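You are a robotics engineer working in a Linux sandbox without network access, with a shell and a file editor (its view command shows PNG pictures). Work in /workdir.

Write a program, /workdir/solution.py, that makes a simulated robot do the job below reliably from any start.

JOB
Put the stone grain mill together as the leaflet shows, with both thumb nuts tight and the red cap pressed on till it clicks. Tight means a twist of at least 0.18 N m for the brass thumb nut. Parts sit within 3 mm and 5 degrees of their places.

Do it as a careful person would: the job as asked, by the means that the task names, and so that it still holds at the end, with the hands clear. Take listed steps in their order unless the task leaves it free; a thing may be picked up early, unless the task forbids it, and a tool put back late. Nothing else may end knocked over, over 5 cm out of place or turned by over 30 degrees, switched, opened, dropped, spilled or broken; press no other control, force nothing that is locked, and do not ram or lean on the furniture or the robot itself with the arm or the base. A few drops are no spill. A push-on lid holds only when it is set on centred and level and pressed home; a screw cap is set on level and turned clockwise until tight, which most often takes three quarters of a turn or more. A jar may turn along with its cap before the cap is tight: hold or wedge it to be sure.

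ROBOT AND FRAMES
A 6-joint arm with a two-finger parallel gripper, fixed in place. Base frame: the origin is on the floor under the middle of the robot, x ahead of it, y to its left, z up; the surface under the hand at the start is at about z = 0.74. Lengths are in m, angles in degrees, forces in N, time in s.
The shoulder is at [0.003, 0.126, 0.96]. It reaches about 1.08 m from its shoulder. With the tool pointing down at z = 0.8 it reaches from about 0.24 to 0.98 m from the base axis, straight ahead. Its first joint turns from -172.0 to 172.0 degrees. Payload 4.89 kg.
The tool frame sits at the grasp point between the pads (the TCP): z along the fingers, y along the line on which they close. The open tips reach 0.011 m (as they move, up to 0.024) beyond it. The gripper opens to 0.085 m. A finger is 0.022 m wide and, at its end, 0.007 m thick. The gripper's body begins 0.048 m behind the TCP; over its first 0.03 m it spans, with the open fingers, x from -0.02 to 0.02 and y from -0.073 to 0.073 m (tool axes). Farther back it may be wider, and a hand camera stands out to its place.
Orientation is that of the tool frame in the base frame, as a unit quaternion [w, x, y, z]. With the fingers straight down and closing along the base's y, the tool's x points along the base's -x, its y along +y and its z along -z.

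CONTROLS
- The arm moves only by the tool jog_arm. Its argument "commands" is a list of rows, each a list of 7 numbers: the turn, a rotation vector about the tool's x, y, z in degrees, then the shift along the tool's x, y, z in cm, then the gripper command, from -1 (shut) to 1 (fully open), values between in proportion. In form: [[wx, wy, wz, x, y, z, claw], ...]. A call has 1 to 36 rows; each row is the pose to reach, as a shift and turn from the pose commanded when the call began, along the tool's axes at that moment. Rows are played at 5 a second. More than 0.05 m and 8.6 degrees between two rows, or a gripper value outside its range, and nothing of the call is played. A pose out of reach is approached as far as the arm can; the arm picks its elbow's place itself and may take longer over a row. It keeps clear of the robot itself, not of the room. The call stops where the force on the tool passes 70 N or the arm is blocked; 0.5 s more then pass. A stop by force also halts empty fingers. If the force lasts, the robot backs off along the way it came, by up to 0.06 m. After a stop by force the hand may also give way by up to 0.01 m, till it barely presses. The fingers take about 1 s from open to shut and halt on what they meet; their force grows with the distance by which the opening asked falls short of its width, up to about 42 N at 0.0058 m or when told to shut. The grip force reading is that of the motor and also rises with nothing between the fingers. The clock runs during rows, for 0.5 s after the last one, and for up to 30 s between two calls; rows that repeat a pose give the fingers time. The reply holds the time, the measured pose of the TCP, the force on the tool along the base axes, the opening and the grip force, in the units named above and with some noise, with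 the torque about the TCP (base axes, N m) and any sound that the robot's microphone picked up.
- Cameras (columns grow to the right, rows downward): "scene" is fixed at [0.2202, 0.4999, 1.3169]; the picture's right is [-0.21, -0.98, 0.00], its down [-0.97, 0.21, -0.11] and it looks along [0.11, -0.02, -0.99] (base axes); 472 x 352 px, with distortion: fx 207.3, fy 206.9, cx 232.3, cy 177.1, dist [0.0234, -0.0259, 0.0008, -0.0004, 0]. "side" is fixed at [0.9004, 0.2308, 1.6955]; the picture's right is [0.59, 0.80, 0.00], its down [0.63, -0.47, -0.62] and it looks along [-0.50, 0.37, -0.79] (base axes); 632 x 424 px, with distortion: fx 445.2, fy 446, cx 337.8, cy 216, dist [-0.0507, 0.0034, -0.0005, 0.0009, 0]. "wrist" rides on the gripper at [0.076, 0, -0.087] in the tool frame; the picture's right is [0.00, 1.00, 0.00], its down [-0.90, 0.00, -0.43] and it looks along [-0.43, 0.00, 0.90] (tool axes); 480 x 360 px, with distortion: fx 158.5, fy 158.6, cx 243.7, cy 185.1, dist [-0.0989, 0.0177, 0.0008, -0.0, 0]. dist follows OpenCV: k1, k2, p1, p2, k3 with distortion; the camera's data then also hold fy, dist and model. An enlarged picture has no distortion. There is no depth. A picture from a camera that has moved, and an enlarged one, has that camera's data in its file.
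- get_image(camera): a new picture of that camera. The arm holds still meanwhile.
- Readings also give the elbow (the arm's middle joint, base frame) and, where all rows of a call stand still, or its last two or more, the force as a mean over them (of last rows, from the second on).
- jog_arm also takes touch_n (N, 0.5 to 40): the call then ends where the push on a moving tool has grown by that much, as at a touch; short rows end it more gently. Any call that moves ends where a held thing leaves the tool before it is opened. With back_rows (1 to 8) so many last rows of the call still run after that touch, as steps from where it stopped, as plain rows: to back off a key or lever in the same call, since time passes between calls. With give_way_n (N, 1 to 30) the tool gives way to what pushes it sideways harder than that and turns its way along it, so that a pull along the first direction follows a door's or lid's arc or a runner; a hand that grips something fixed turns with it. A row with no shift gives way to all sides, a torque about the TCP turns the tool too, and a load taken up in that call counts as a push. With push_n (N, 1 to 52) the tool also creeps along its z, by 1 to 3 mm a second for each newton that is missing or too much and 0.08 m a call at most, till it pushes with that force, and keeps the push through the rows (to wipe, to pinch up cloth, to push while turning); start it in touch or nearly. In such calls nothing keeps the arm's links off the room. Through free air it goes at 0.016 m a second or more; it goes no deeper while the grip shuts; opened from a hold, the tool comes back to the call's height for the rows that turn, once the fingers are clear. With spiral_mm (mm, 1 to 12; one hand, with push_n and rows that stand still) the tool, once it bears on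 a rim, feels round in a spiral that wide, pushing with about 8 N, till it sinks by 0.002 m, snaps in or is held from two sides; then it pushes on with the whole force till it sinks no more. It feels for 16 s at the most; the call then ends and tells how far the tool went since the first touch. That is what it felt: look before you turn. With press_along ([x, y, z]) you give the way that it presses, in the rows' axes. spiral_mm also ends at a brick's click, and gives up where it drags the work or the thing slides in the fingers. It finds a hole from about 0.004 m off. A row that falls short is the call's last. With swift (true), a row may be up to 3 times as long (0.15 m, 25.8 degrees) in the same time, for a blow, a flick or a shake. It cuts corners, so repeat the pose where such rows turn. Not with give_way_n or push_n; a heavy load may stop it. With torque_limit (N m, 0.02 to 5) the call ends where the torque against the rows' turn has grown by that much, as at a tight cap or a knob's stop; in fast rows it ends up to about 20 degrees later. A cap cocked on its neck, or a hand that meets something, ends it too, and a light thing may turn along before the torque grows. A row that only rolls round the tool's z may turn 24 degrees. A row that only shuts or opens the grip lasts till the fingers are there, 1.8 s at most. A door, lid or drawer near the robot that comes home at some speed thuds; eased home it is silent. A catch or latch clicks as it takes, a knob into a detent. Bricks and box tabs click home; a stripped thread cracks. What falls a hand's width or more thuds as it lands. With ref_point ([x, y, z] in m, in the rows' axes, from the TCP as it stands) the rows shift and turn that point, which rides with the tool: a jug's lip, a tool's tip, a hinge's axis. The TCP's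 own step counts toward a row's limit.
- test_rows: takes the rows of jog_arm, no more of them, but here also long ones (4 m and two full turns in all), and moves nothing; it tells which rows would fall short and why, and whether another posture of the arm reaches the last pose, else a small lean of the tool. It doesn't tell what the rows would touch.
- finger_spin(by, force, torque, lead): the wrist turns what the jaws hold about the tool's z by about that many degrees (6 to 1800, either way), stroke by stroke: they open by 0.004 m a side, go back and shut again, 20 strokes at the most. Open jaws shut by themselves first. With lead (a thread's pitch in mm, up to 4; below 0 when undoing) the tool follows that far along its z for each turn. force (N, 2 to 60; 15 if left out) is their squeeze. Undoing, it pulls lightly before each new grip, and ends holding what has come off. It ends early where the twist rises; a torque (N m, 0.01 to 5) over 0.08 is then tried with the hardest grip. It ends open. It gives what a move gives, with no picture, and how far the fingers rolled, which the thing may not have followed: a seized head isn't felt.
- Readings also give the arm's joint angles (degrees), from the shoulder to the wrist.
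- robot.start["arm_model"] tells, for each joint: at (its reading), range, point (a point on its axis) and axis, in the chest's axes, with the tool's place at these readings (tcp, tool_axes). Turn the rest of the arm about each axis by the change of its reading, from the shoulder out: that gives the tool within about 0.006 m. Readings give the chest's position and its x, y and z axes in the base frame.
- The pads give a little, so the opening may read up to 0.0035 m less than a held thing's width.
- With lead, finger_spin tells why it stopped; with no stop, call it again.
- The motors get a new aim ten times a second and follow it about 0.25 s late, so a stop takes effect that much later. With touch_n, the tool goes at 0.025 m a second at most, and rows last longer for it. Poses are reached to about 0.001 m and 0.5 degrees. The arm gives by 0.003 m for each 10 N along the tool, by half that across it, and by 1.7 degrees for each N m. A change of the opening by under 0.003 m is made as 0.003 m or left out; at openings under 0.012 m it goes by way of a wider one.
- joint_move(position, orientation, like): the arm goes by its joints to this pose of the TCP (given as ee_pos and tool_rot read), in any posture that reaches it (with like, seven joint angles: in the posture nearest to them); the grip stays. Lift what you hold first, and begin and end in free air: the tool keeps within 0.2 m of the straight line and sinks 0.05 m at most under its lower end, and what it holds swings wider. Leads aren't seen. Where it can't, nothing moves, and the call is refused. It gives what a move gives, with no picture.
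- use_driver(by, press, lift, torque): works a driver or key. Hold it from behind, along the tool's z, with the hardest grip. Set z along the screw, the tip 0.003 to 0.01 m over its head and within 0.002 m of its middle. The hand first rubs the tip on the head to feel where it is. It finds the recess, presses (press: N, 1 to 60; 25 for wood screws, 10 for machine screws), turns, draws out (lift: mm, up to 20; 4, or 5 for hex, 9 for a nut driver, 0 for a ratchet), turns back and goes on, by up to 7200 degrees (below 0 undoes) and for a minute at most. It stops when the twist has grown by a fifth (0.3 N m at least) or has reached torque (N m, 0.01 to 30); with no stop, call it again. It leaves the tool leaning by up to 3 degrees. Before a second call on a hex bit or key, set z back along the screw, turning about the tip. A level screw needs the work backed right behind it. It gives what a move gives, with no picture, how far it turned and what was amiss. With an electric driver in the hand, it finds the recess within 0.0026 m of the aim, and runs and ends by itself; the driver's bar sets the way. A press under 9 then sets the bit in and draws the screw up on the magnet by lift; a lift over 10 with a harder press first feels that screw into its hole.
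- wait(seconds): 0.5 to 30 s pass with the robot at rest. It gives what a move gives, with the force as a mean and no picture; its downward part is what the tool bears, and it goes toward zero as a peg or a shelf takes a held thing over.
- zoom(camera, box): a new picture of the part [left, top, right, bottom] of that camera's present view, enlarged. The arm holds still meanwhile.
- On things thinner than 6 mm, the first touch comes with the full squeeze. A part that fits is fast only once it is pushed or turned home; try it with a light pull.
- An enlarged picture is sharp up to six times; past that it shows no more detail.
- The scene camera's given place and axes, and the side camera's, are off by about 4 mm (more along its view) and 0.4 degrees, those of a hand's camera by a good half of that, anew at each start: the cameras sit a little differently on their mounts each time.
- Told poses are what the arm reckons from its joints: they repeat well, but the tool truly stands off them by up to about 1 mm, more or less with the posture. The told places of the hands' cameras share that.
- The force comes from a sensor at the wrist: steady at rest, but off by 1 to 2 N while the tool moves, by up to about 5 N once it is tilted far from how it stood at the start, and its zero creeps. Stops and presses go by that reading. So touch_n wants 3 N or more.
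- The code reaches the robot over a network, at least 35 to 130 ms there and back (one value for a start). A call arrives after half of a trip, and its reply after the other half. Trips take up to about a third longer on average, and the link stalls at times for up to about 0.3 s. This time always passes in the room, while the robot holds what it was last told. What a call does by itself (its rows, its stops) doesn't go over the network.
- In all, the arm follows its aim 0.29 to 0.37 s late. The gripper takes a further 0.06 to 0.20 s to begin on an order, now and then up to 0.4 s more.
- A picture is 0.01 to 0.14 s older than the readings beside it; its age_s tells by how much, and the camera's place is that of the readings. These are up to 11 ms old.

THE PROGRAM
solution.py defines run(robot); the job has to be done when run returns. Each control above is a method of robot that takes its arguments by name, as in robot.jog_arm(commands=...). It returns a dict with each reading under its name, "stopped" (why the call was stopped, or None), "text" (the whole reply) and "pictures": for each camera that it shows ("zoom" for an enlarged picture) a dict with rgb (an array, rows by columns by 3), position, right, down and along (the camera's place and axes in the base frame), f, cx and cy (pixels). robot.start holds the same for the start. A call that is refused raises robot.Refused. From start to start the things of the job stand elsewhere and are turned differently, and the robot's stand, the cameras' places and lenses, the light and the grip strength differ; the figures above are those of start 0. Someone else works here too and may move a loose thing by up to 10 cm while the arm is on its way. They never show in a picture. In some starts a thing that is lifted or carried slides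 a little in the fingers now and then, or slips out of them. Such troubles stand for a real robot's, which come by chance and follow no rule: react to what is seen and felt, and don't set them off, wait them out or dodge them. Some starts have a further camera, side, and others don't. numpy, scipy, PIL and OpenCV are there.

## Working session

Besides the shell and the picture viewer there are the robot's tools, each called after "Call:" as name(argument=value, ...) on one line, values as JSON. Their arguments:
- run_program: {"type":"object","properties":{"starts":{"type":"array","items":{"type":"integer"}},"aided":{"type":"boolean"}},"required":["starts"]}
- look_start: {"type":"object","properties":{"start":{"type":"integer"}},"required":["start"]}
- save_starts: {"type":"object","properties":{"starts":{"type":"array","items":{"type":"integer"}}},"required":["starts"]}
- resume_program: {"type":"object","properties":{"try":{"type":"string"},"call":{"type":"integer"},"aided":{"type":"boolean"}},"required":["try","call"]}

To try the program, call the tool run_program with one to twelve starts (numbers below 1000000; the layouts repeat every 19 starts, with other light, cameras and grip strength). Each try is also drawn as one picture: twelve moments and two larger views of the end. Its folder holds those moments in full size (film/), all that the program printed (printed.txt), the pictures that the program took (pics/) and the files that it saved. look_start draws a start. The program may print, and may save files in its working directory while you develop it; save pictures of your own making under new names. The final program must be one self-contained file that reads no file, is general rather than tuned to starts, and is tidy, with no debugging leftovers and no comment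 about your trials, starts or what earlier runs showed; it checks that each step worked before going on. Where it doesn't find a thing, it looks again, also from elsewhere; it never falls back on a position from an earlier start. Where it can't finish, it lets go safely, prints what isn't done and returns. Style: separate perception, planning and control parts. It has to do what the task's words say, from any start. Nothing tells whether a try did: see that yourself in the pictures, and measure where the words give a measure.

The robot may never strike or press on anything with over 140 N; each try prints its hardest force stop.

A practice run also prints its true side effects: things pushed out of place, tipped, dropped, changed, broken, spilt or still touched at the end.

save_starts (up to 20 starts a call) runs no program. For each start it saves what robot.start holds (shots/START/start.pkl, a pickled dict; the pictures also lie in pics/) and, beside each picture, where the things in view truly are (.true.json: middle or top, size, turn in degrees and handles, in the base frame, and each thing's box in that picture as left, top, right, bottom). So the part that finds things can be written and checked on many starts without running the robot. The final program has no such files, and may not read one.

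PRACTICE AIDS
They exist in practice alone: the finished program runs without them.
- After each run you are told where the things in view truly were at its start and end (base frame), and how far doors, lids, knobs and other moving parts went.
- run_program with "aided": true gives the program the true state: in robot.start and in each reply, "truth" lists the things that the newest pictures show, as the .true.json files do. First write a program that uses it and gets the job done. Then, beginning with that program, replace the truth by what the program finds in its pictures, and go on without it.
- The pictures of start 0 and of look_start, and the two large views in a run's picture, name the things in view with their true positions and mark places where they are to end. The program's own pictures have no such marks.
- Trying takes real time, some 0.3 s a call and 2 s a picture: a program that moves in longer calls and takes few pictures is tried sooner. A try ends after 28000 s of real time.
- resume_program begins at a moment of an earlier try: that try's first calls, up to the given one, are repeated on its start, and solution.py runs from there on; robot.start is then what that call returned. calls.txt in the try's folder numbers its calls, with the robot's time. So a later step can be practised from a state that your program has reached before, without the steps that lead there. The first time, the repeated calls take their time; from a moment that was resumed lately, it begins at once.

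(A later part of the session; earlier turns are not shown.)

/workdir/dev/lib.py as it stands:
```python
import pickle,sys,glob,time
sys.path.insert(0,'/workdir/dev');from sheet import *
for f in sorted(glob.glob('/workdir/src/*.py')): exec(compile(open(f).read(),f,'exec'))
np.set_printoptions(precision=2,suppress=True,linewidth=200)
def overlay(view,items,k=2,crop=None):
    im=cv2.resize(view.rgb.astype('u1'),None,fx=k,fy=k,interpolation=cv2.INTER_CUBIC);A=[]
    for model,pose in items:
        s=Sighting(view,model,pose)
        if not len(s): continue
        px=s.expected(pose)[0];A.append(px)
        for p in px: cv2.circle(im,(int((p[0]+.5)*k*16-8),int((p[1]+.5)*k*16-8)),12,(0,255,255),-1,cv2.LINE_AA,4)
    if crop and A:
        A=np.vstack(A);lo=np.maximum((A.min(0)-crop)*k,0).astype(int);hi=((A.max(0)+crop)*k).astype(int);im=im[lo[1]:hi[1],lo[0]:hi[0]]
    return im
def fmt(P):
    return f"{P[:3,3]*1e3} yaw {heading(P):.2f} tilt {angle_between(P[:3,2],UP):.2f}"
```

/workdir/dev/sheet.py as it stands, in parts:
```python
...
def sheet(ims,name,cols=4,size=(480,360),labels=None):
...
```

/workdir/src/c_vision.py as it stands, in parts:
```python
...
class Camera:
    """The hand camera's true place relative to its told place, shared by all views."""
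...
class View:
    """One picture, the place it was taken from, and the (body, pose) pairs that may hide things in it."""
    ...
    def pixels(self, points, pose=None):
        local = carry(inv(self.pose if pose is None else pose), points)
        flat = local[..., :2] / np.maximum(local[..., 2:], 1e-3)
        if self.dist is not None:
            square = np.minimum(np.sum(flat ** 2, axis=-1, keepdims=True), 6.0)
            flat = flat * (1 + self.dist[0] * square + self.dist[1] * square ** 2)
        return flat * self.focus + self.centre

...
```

View /workdir/m1.png

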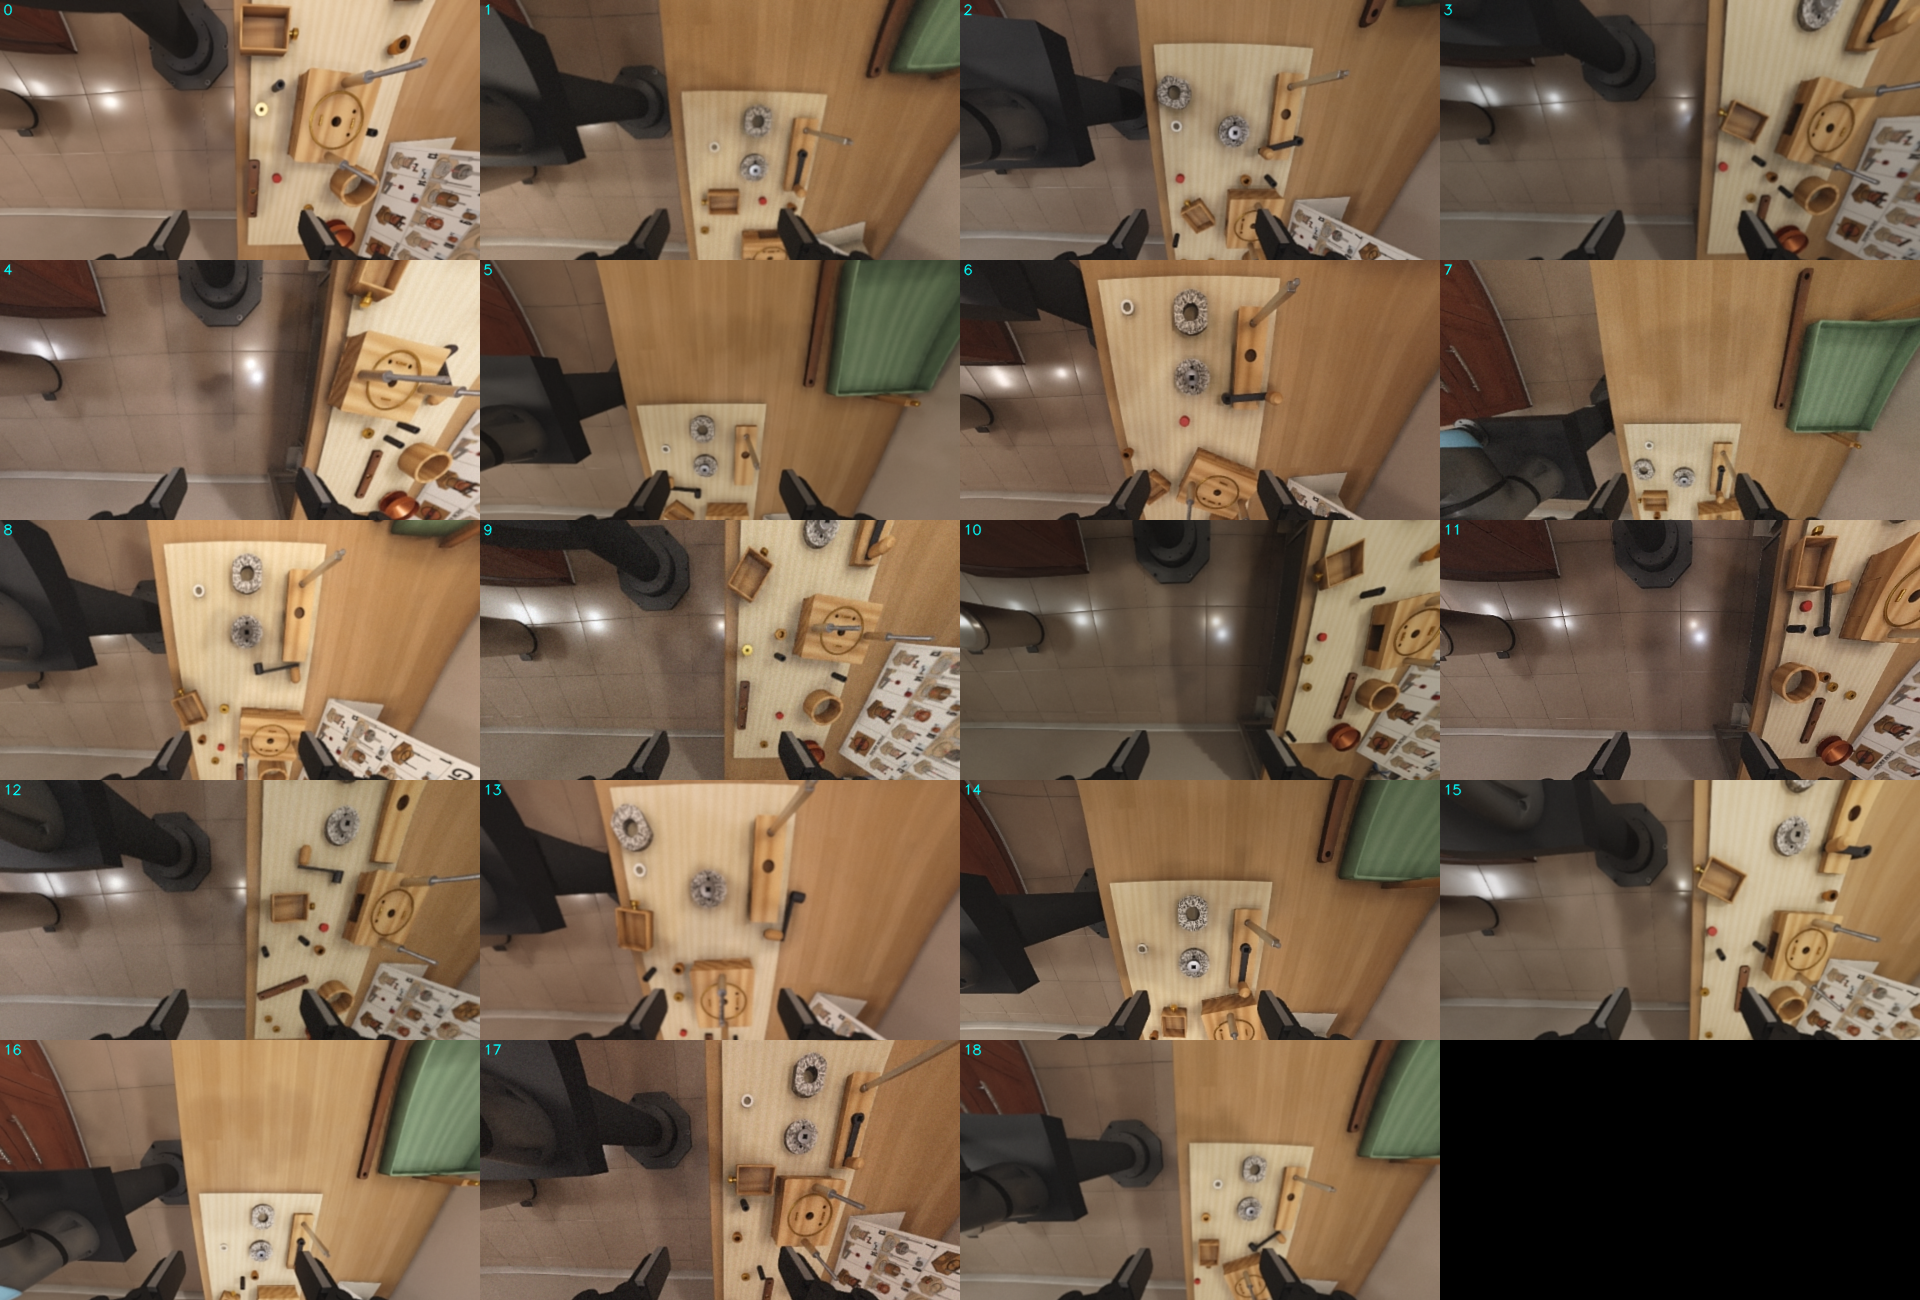

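```bash
cd /workdir; cat > src/a_geometry.py <<'E'
# ======================================================================================
# Geometry: poses and simple solids
# ======================================================================================

MM = 1e-3
DEGREE = np.pi / 180
UP = np.array([0.0, 0.0, 1.0])
SAME = np.eye(4)


def shift(x=0.0, y=0.0, z=0.0):
    pose = np.eye(4)
    pose[:3, 3] = x, y, z
    return pose


def nudge(step):
    """The pose given by three shifts (m) and a rotation vector (rad)."""
    pose = shift(*step[:3])
    pose[:3, :3] = cv2.Rodrigues(np.array(step[3:], float))[0]
    return pose


def turn(axis, degrees):
    return nudge(np.eye(6)[3 + "xyz".index(axis)] * degrees * DEGREE)


def about(point, change):
    """A change of pose, made about the given point instead of the origin."""
    return shift(*point) @ change @ shift(*np.negative(point))


def step_between(first, second):
    """Shift (m) and rotation vector (rad) that lead from one pose to another, in the axes of the first."""
    change = inv(first) @ second
    return np.r_[change[:3, 3], Rotation.from_matrix(change[:3, :3]).as_rotvec()]


def straight(first, last, gap, degrees=7.0):
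    """Poses on the straight way from one pose to another, without the first."""
    step = step_between(first, last)
    count = int(max(norm(step[:3]) / gap, norm(step[3:]) / (degrees * DEGREE))) + 1
    return [first @ nudge(step * (index + 1) / count) for index in range(count)]


def carry(pose, points):
    """Points, given in the frame of a pose (or of a stack of poses), in the frame outside it."""
    offset = pose[:3, 3] if pose.ndim == 2 else pose[:, None, :3, 3]
    return points @ np.swapaxes(pose[..., :3, :3], -1, -2) + offset


def unit(vectors):
    return vectors / np.maximum(norm(vectors, axis=-1, keepdims=True), 1e-12)


def heading(pose):
    return np.arctan2(pose[1, 0], pose[0, 0]) / DEGREE


def angle_between(first, second):
    return np.arccos(np.clip(unit(first) @ unit(second), -1, 1)) / DEGREE


def spaced(first, last, gap):
    """Evenly spread values from first to last, no further apart than the gap."""
    return np.linspace(first, last, int(np.ceil(norm(np.subtract(last, first)) / gap - 1e-9)) + 1)


def grid(*axes):
    return np.stack(np.meshgrid(*axes), -1).reshape(-1, len(axes))


def within_slab(starts, rays, low, high):
    """From where to where (0 to 1) each ray lies between two bounds."""
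    rays = np.where(np.abs(rays) < 1e-9, 1e-9, rays)
    first, second = (low - starts) / rays, (high - starts) / rays
    return np.maximum(np.minimum(first, second), 0), np.minimum(np.maximum(first, second), 1)


class Block:
    """A box, given by its spans along x, y and z in mm."""

    def __init__(self, x, y, z, at=SAME, paint=None):
        spans = np.array([x, y, z], float) * MM
        self.at, self.paint = at @ shift(*spans.mean(axis=1)), paint
        self.back = inv(self.at)
        self.half = np.ptp(spans, axis=1) / 2

    def distance(self, points):
        over = np.abs(carry(self.back, points)) - self.half
        return norm(np.maximum(over, 0), axis=-1) + np.minimum(over.max(axis=-1), 0)

    def crosses(self, starts, ends, slack):
        """Which segments go deeper into the box than the slack."""
        starts, ends = carry(self.back, starts), carry(self.back, ends)
        enter, leave = within_slab(starts, ends - starts, slack - self.half, self.half - slack)
        return enter.max(axis=1) < leave.min(axis=1)

    def skin(self, gap):
        points = grid(*[spaced(-half, half, gap) for half in self.half])
        return carry(self.at, points[(np.abs(points) > self.half - 1e-9).any(axis=1)])


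class Round:
    """A rod, tube or funnel along z, in mm; a radius is one value or a pair for the lower and upper end."""

    def __init__(self, z, outer, inner=0.0, at=SAME, paint=None):
        self.z = np.array(z, float) * MM
        self.outer = np.broadcast_to(outer, 2) * MM
        self.inner = np.broadcast_to(inner, 2) * MM
        self.at, self.back, self.paint = at, inv(at), paint
        self.flare = np.diff(self.outer)[0] / np.diff(self.z)[0]

    def distance(self, points):
        local = carry(self.back, points)
        radius, height = np.hypot(local[..., 0], local[..., 1]), local[..., 2]
        across = radius - np.interp(height, self.z, self.outer)
        if self.inner.any():
            across = np.maximum(across, np.interp(height, self.z, self.inner) - radius)
        across /= np.hypot(1, self.flare)
        along = np.maximum(self.z[0] - height, height - self.z[1])
        return np.hypot(np.maximum(across, 0), np.maximum(along, 0)) + np.minimum(np.maximum(across, along), 0)

    def crosses(self, starts, ends, slack):
        """Which segments go deeper into the wall than the slack."""
        starts = carry(self.back, starts)
        rays = carry(self.back, ends) - starts
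        enter, leave = within_slab(starts[:, 2], rays[:, 2], self.z[0] + slack, self.z[1] - slack)

        def beyond(share, radii):
            x, y, z = (starts + share[:, None] * rays).T
            return np.hypot(x, y) - np.interp(z, self.z, radii)

        speed = np.hypot(rays[:, 0], rays[:, 1]) + 1e-9
        nearest = -np.sum(starts[:, :2] * rays[:, :2], axis=1) / speed ** 2
        slope = np.clip(self.flare * rays[:, 2] / speed, -0.999999, 0.999999)
        deepest = nearest + beyond(nearest, (0, 0)) * slope / np.sqrt(1 - slope ** 2) / speed
        hits = (enter < leave) & (beyond(np.clip(deepest, enter, leave), self.outer) < -slack)
        if self.inner.any():
            hits &= np.maximum(beyond(enter, self.inner), beyond(leave, self.inner)) > slack
        return hits

    def skin(self, gap):
        corners = np.c_[np.r_[self.inner[0], self.outer, self.inner[::-1]], self.z[[0, 0, 1, 1, 0]]]
        sides = zip(corners, corners[1:] if self.inner.any() else corners[1:4])
        rings = []
        for radius, height in np.vstack([spaced(first, last, gap)[:-1] for first, last in sides]):
            angles = spaced(0, 2 * np.pi, min(gap / (radius + 1e-9), np.pi / 4))[:-1]
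            rings.append(np.c_[radius * np.cos(angles), radius * np.sin(angles), np.full(len(angles), height)])
        return carry(self.at, np.vstack(rings))


def strut(first, last, width, thick):
    """A block between two points (mm) that lie in the y-z plane or, with the same y, in the x-z plane."""
    along = np.subtract(last, first, dtype=float)
    across = np.array([1.0, 0, 0] if along[1] else [0, 1.0, 0])
    at = shift(*np.multiply(first, MM))
    at[:3, :3] = np.c_[across, np.cross(unit(along), across), unit(along)]
    return Block((-width / 2, width / 2), (-thick / 2, thick / 2), (0, norm(along)), at)


class Body:
    """Solids that move as one."""

    def __init__(self, solids):
        self.solids = solids
        corners = np.vstack([solid.skin(1.0) for solid in solids])
        self.low, self.high = corners.min(axis=0), corners.max(axis=0)
        self.middle = (self.low + self.high) / 2
        self.radius = norm(corners - self.middle, axis=1).max()

    @lru_cache(maxsize=200)
    def skin(self, gap):
        points = np.vstack([solid.skin(gap) for solid in self.solids])
        return points[self.distance(points) > -0.5 * MM]

    def distance(self, points, matters=0.03):
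        """Distance to the body, negative inside; beyond `matters` only a lower bound."""
        over = np.maximum(np.abs(points - self.middle) - (self.high - self.middle), 0)
        result = np.sqrt(np.einsum("...i,...i", over, over))
        near = result < matters
        if near.any():
            result[near] = np.min([solid.distance(points[near]) for solid in self.solids], axis=0)
        return result

    def hides(self, points, eye):
        """Which of the points the body hides from the eye."""
        rays = unit(eye - points)
        near = norm(np.cross(self.middle - points, rays), axis=1) < self.radius
        hidden = np.zeros(len(points), bool)
        if near.any():
            starts = points[near] + 1.2 * MM * rays[near]
            hidden[near] = np.any([solid.crosses(starts, eye, 0.2 * MM) for solid in self.solids], axis=0)
        return hidden


E
cat > src/b_shapes.py <<'E'
# ======================================================================================
# Shapes, in mm: the hand, the workplace, and the mill's parts as they stand when fitted
# ======================================================================================

OPEN = 85 * MM
PAD_HALF_WIDTH = 11 * MM
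CAMERA_IN_HAND = np.array([76, 0, -87]) * MM


def tip_reach(width):
    """How far the fingertips reach beyond the TCP at an opening; they swing on links."""
    return np.sqrt((57.5 * MM) ** 2 - (width / 2 - 5.7 * MM) ** 2) - 33 * MM


@lru_cache(maxsize=60)
def _hand(width):
    gap, tip = width / 2, tip_reach(width * MM) / MM
    solids = []
    for side in (1, -1):
        joint, knuckle = (0, side * (gap + 25.5), tip - 51), (0, side * (55 + width / 7.5), -66)
        solids += [Block((-11, 11), (side * gap, side * (gap + 7.5)), (tip - 37.5, tip)),
                   strut((0, side * (gap + 8), tip - 33), joint, 27, 13),
                   strut((0, side * (gap + 7.5), tip - 40), (0, side * 13, -80), 39, 12),
                   strut(joint, knuckle, 27, 14), strut(knuckle, (0, side * 30, -84), 27, 16)]
    lens = shift(*CAMERA_IN_HAND) @ turn("y", -25.5)
    return Body(solids + [Block((-20, 20), (-40, 40), (-100, -63)), Round((-100, -78), (38, 26)),
                          Round((-200, -100), 40), Block((-46, -20), (-15, 15), (-125, -80)),
                          strut((37, 0, -122), (72, 0, -104), 14, 12), Block((-13, 13), (-13, 13), (-26, -1), lens)])


def hand_body(width):
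    """The gripper and its camera in the tool frame, at an opening."""
    return _hand(min(round(width / MM), 85))


def circle(radius, z, x=0.0, y=0.0, arc=(0, 360), at=SAME):
    """Points and tangents along a round edge."""
    count = int(np.clip((arc[1] - arc[0]) * DEGREE * radius / 1.5, 20, 90))
    angles = np.linspace(*arc, count, endpoint=False) * DEGREE
    cos, sin, zero = np.cos(angles), np.sin(angles), np.zeros(count)
    points = carry(at, np.c_[x + radius * cos, y + radius * sin, z + zero] * MM)
    return points, np.c_[-sin, cos, zero] @ at[:3, :3].T


def line(first, last, at=SAME):
    """Points and tangents along a straight edge."""
    first, last = carry(at, np.array([first, last]) * MM)
    count = int(np.clip(norm(last - first) / (1.5 * MM), 6, 30))
    shares = (np.arange(count)[:, None] + 1) / (count + 1)
    return first + shares * (last - first), np.tile(unit(last - first), (count, 1))


def rectangle(x, y, z, corner=0.0, at=SAME):
    """The four straight edges of a rectangle, short of its rounded corners."""
    return ([line((x[0] + corner, side, z), (x[1] - corner, side, z), at) for side in y] +
            [line((side, y[0] + corner, z), (side, y[1] - corner, z), at) for side in x])


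def square(half, z):
    return rectangle((-half, half), (-half, half), z)


def lying(height, roll=90):
    """The rest of a part that lies on its side, its origin that high above the ground."""
    return shift(z=height * MM) @ turn("x", roll)


class Model:
    """A shape: its solids, the edges that show in pictures, and the round solids whose flanks show.

    It looks the same after a turn by `period` degrees about its z (0: after any turn).
    `rests` are the poses in which it may stand or lie on level ground.
    """

    def __init__(self, name, solids, edges, flanks=(), period=360, rests=(SAME,)):
        self.name, self.body, self.edges = name, Body(solids), edges
        self.flanks, self.period, self.rests = [solids[index] for index in flanks], period, rests
        self.height = self.body.high[2]

    def edges_from(self, eye):
        """All edge points and tangents as they lie for an eye at the given place."""
        edges = list(self.edges)
        for solid in self.flanks:
            x, y, z = carry(solid.back, eye)
            cosine = (solid.outer[0] + solid.flare * (z - solid.z[0])) / (np.hypot(x, y) + 1e-9)
            for side in (-1, 1) if abs(cosine) < 0.7 else ():
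                angle = np.arctan2(y, x) + side * np.arccos(cosine)
                ends = np.c_[solid.outer * np.cos(angle), solid.outer * np.sin(angle), solid.z]
                edges.append(line(*ends / MM, solid.at))
        return np.vstack([edge[0] for edge in edges]), np.vstack([edge[1] for edge in edges])

    def turned(self, pose, step=10):
        """All poses in which the shape lies just as in the given one."""
        return [pose @ turn("z", angle) for angle in range(0, 360, self.period or step)]


POSTS = (68, -68)
PLATE, SHOULDER, POST_TOP = 61, 121, 198
KNOB_AXIS = shift(z=18.5 * MM) @ turn("x", 90)
CRANK_KNOB = shift(89 * MM)
SHEET = turn("x", 50)

BOARD = Model("board", [Block((-419, 419), (-169, 169), (-12, 0), paint="board")],
              rectangle((-419, 419), (-169, 169), 0), period=180)
LEAFLET = Model("leaflet", [Block((-210, 210), (0, 340), (-4, 0), SHEET, "paper"), Block((-210, 210), (0, 240), (-4, 0))],
                rectangle((-210, 210), (0, 340), 0, at=SHEET))
HOLDER = Model("holder", [Block((-27, 163), (-28, 28), (0, 20), paint="beech")],
               [*rectangle((-27, 163), (-28, 28), 20, 3), circle(7.8, 20), circle(12, 20, 56.2)])
STAND = Model(
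    "stand",
    [*[Round(z, radius, at=shift(x * MM)) for x in POSTS
       for z, radius in (((PLATE, SHOULDER), 8.9), ((SHOULDER, POST_TOP - 1), 4))],
     Block((-85, 85), (-70, 70), (45.2, PLATE), paint="beech"), Block((-85, 85), (-70, 70), (0, 5.6)),
     Block((-83, -35.1), (-68.2, 68.2), (0, 46)), Block((35.1, 83), (-68.2, 68.2), (0, 46)),
     Block((-36, 36), (19, 68.2), (0, 46)), Round((PLATE, PLATE + 3.5), 53.9, 50.3),
     Block((-10, 10), (30.5, 36), (PLATE, PLATE + 4)), Block((-10, 10), (-36, -30.5), (PLATE, PLATE + 4))],
    [*rectangle((-85, 85), (-70, 70), PLATE, 6), circle(10.3, PLATE), circle(53.9, PLATE), circle(50.3, PLATE),
     circle(3.9, PLATE, 22, -31.55), circle(3.9, PLATE, -22, -31.55),
     *[circle(radius, z, x) for x in POSTS for radius, z in ((8.9, SHOULDER), (3, POST_TOP))],
     *[line((x, -68.2, 5.6), (x, -68.2, 45.2)) for x in (35.1, -35.1)],
     *[line((-35, -70, z), (35, -70, z)) for z in (5.6, 45.2)]],
    flanks=range(4))
DRAWER = Model(
    "flour catcher",
    [Round((53.6, 62), 9.2, at=KNOB_AXIS, paint="brass"), Round((43, 53.6), 5, at=KNOB_AXIS),
     Block((-33.7, 33.7), (-43.2, 43.2), (0, 3), paint="beech"),
     *[Block((side * 30.3, side * 33.7), (-43.2, 43.2), (0, 36)) for side in (1, -1)],
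     *[Block((-33.7, 33.7), (side * 39.8, side * 43.2), (0, 36)) for side in (1, -1)]],
    [*rectangle((-33.7, 33.7), (-43.2, 43.2), 36, 3), *rectangle((-30.3, 30.3), (-39.8, 39.8), 36, 1),
     *rectangle((-33.7, 33.7), (-43.2, 43.2), 0, 3), circle(9.2, 53.6, at=KNOB_AXIS), circle(9.2, 61.4, at=KNOB_AXIS)],
    flanks=(0, 1))
BUSH = Model("bronze bush", [Round((14, 26), 14, 7.3, paint="bronze"), Round((0, 14), 9.8, paint="bronze")],
             [circle(14, 25.5), circle(8.3, 26), circle(14, 14)], flanks=(0, 1), period=0)
BED = Model(
    "bed stone",
    [Round((0, 20), 29.8, 14.6, paint="stone"), *[Round((0, 20), 5.8, at=turn("z", angle) @ shift(30 * MM))
                                                  for side in (0, 180) for angle in range(side - 48, side + 49, 12)]],
    [circle(14.6, 20), *[edge for z in (0, 20) for side in (1, -1) for edge in
                         (circle(35.8, z, arc=(side * 90 + 36, side * 90 + 144)),
                          line((-19, side * 29.8, z), (19, side * 29.8, z)))]],
    period=180)
SPINDLE = Model(
    "spindle", [Round((159, 167), 3.5), Round((0, 22), 7), Block((-4.9, 4.9), (-4.9, 4.9), (22, 159), paint="steel")],
    [circle(3.5, 166.7), circle(7, 21), *square(4.8, 159),
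     *[line((x, y, z), (x, y, z + 66)) for x in (4.8, -4.8) for y in (4.8, -4.8) for z in (26, 92)]],
    flanks=(0,), period=90)
RING = Model("white ring", [Round((0, 9), 12.4, 7.5, paint="white")],
             [circle(12.4, 8.7), circle(7.6, 9), circle(12.4, 0.3)], flanks=(0,), period=0)
RUNNER = Model("runner stone", [Round((0, 18), 35.8, 5.2, paint="stone"), Round((18, 32), 14.6, 5.2, paint="steel")],
               [circle(35.8, 18), circle(35.8, 0), circle(14.6, 32), *square(5.2, 32),
                circle(3.8, 18, 19.4), circle(3.8, 18, -19.4)], flanks=(0, 1), period=180)
CASING = Model("casing", [Round((0, 58), 49, 40.5, paint="beech")],
               [circle(49, 56), circle(40.5, 56.5), circle(49, 0)], flanks=(0,), period=0)
HOPPER = Model("hopper", [Round((38, 52), 50, 48, paint="copper"), Round((8, 38), (22, 50), (20, 48), paint="copper"),
                          Round((5, 8), 48.4, 20), Round((0, 5), 40, 38)],
               [circle(50, 52), circle(50, 38), circle(48.4, 8), circle(20, 8)], flanks=(0,), period=0)
SLEEVE = Model("sleeve", [Round((0, 50), 8.9, 4.6, paint="black")],
               [circle(8.9, 49.5), circle(4.6, 50), circle(8.9, 0.5)], flanks=(0,), period=0)
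BRIDGE = Model("bridge bar", [Block((-83, 83), (-14, 14), (0, 12), paint="walnut")],
               [*rectangle((-83, 83), (-14, 14), 11.5, 4), *rectangle((-83, 83), (-14, 14), 0.5, 4),
                *[circle(4.7, 12, x) for x in POSTS], circle(7.2, 12)], period=180)
NUT = Model("thumb nut", [Round((4, 15), 13.8, 4.4, paint="brass"), Round((0, 4), 10, 4.4)],
            [circle(13.8, 14.5), circle(4.4, 15), circle(13.8, 4)], flanks=(0,), period=0)
CRANK = Model(
    "crank",
    [Round((0, 28), 11.2, 5.2, paint="black"), Round((28, 34), (7, 12.55), at=CRANK_KNOB),
     Round((34, 62), 12.55, at=CRANK_KNOB, paint="beech"), Round((62, 69.5), (12.55, 7), at=CRANK_KNOB, paint="beech"),
     Block((9, 99.7), (-6.4, 6.4), (21, 27.3), paint="black")],
    [circle(11.2, 0), circle(11.2, 27.8, arc=(40, 320)), *square(5.25, 27.8), *square(5.25, 0), circle(7, 69.4, 89),
     *[line((13, y, z), (98, y, z)) for y in (6.4, -6.4) for z in (21, 27.3)],
     *[line((99.7, -6.4, z), (99.7, 6.4, z)) for z in (21, 27.3)]],
    flanks=range(4), rests=(SAME, lying(11.1, 87.4), lying(11.1, -87.4)))
CAP = Model("red cap", [Round((0, 12.6), 11.9, paint="red"), Round((12.6, 15), (11.9, 10), paint="red")],
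            [circle(11.9, 12.6), circle(10, 15), circle(11.9, 0)], flanks=(0,), period=0)


E
git init -q 2>/dev/null; mv src/b_models.py dev/old_b_models.py; python3 - <<'E'
exec(open('/workdir/dev/lib.py').read())
print(tip_reach(0.085),tip_reach(0),len(hand_body(.03).skin(.005)),len(hand_body(.03).skin(.012)),len(STAND.body.skin(.005)))
D=pickle.load(open('runs/007_start4/data.pkl','rb'))
cam=Camera()
ims=[]
for h in D['hand']:
    v=View(h,cam);P=h['T'];pts=carry(P,hand_body(h['w']).skin(.006))
    im=cv2.resize(h['rgb'],None,fx=2,fy=2,interpolation=cv2.INTER_CUBIC)
    for p in v.pixels(pts): cv2.circle(im,(int(p[0]*2),int(p[1]*2)),1,(0,255,255),-1)
    ims.append(im)
sheet(ims[:4],'m1.png',cols=2,size=(800,600))
E
```

```text
0.011181557238286656 0.0242167807552994 4107 955 6382
```

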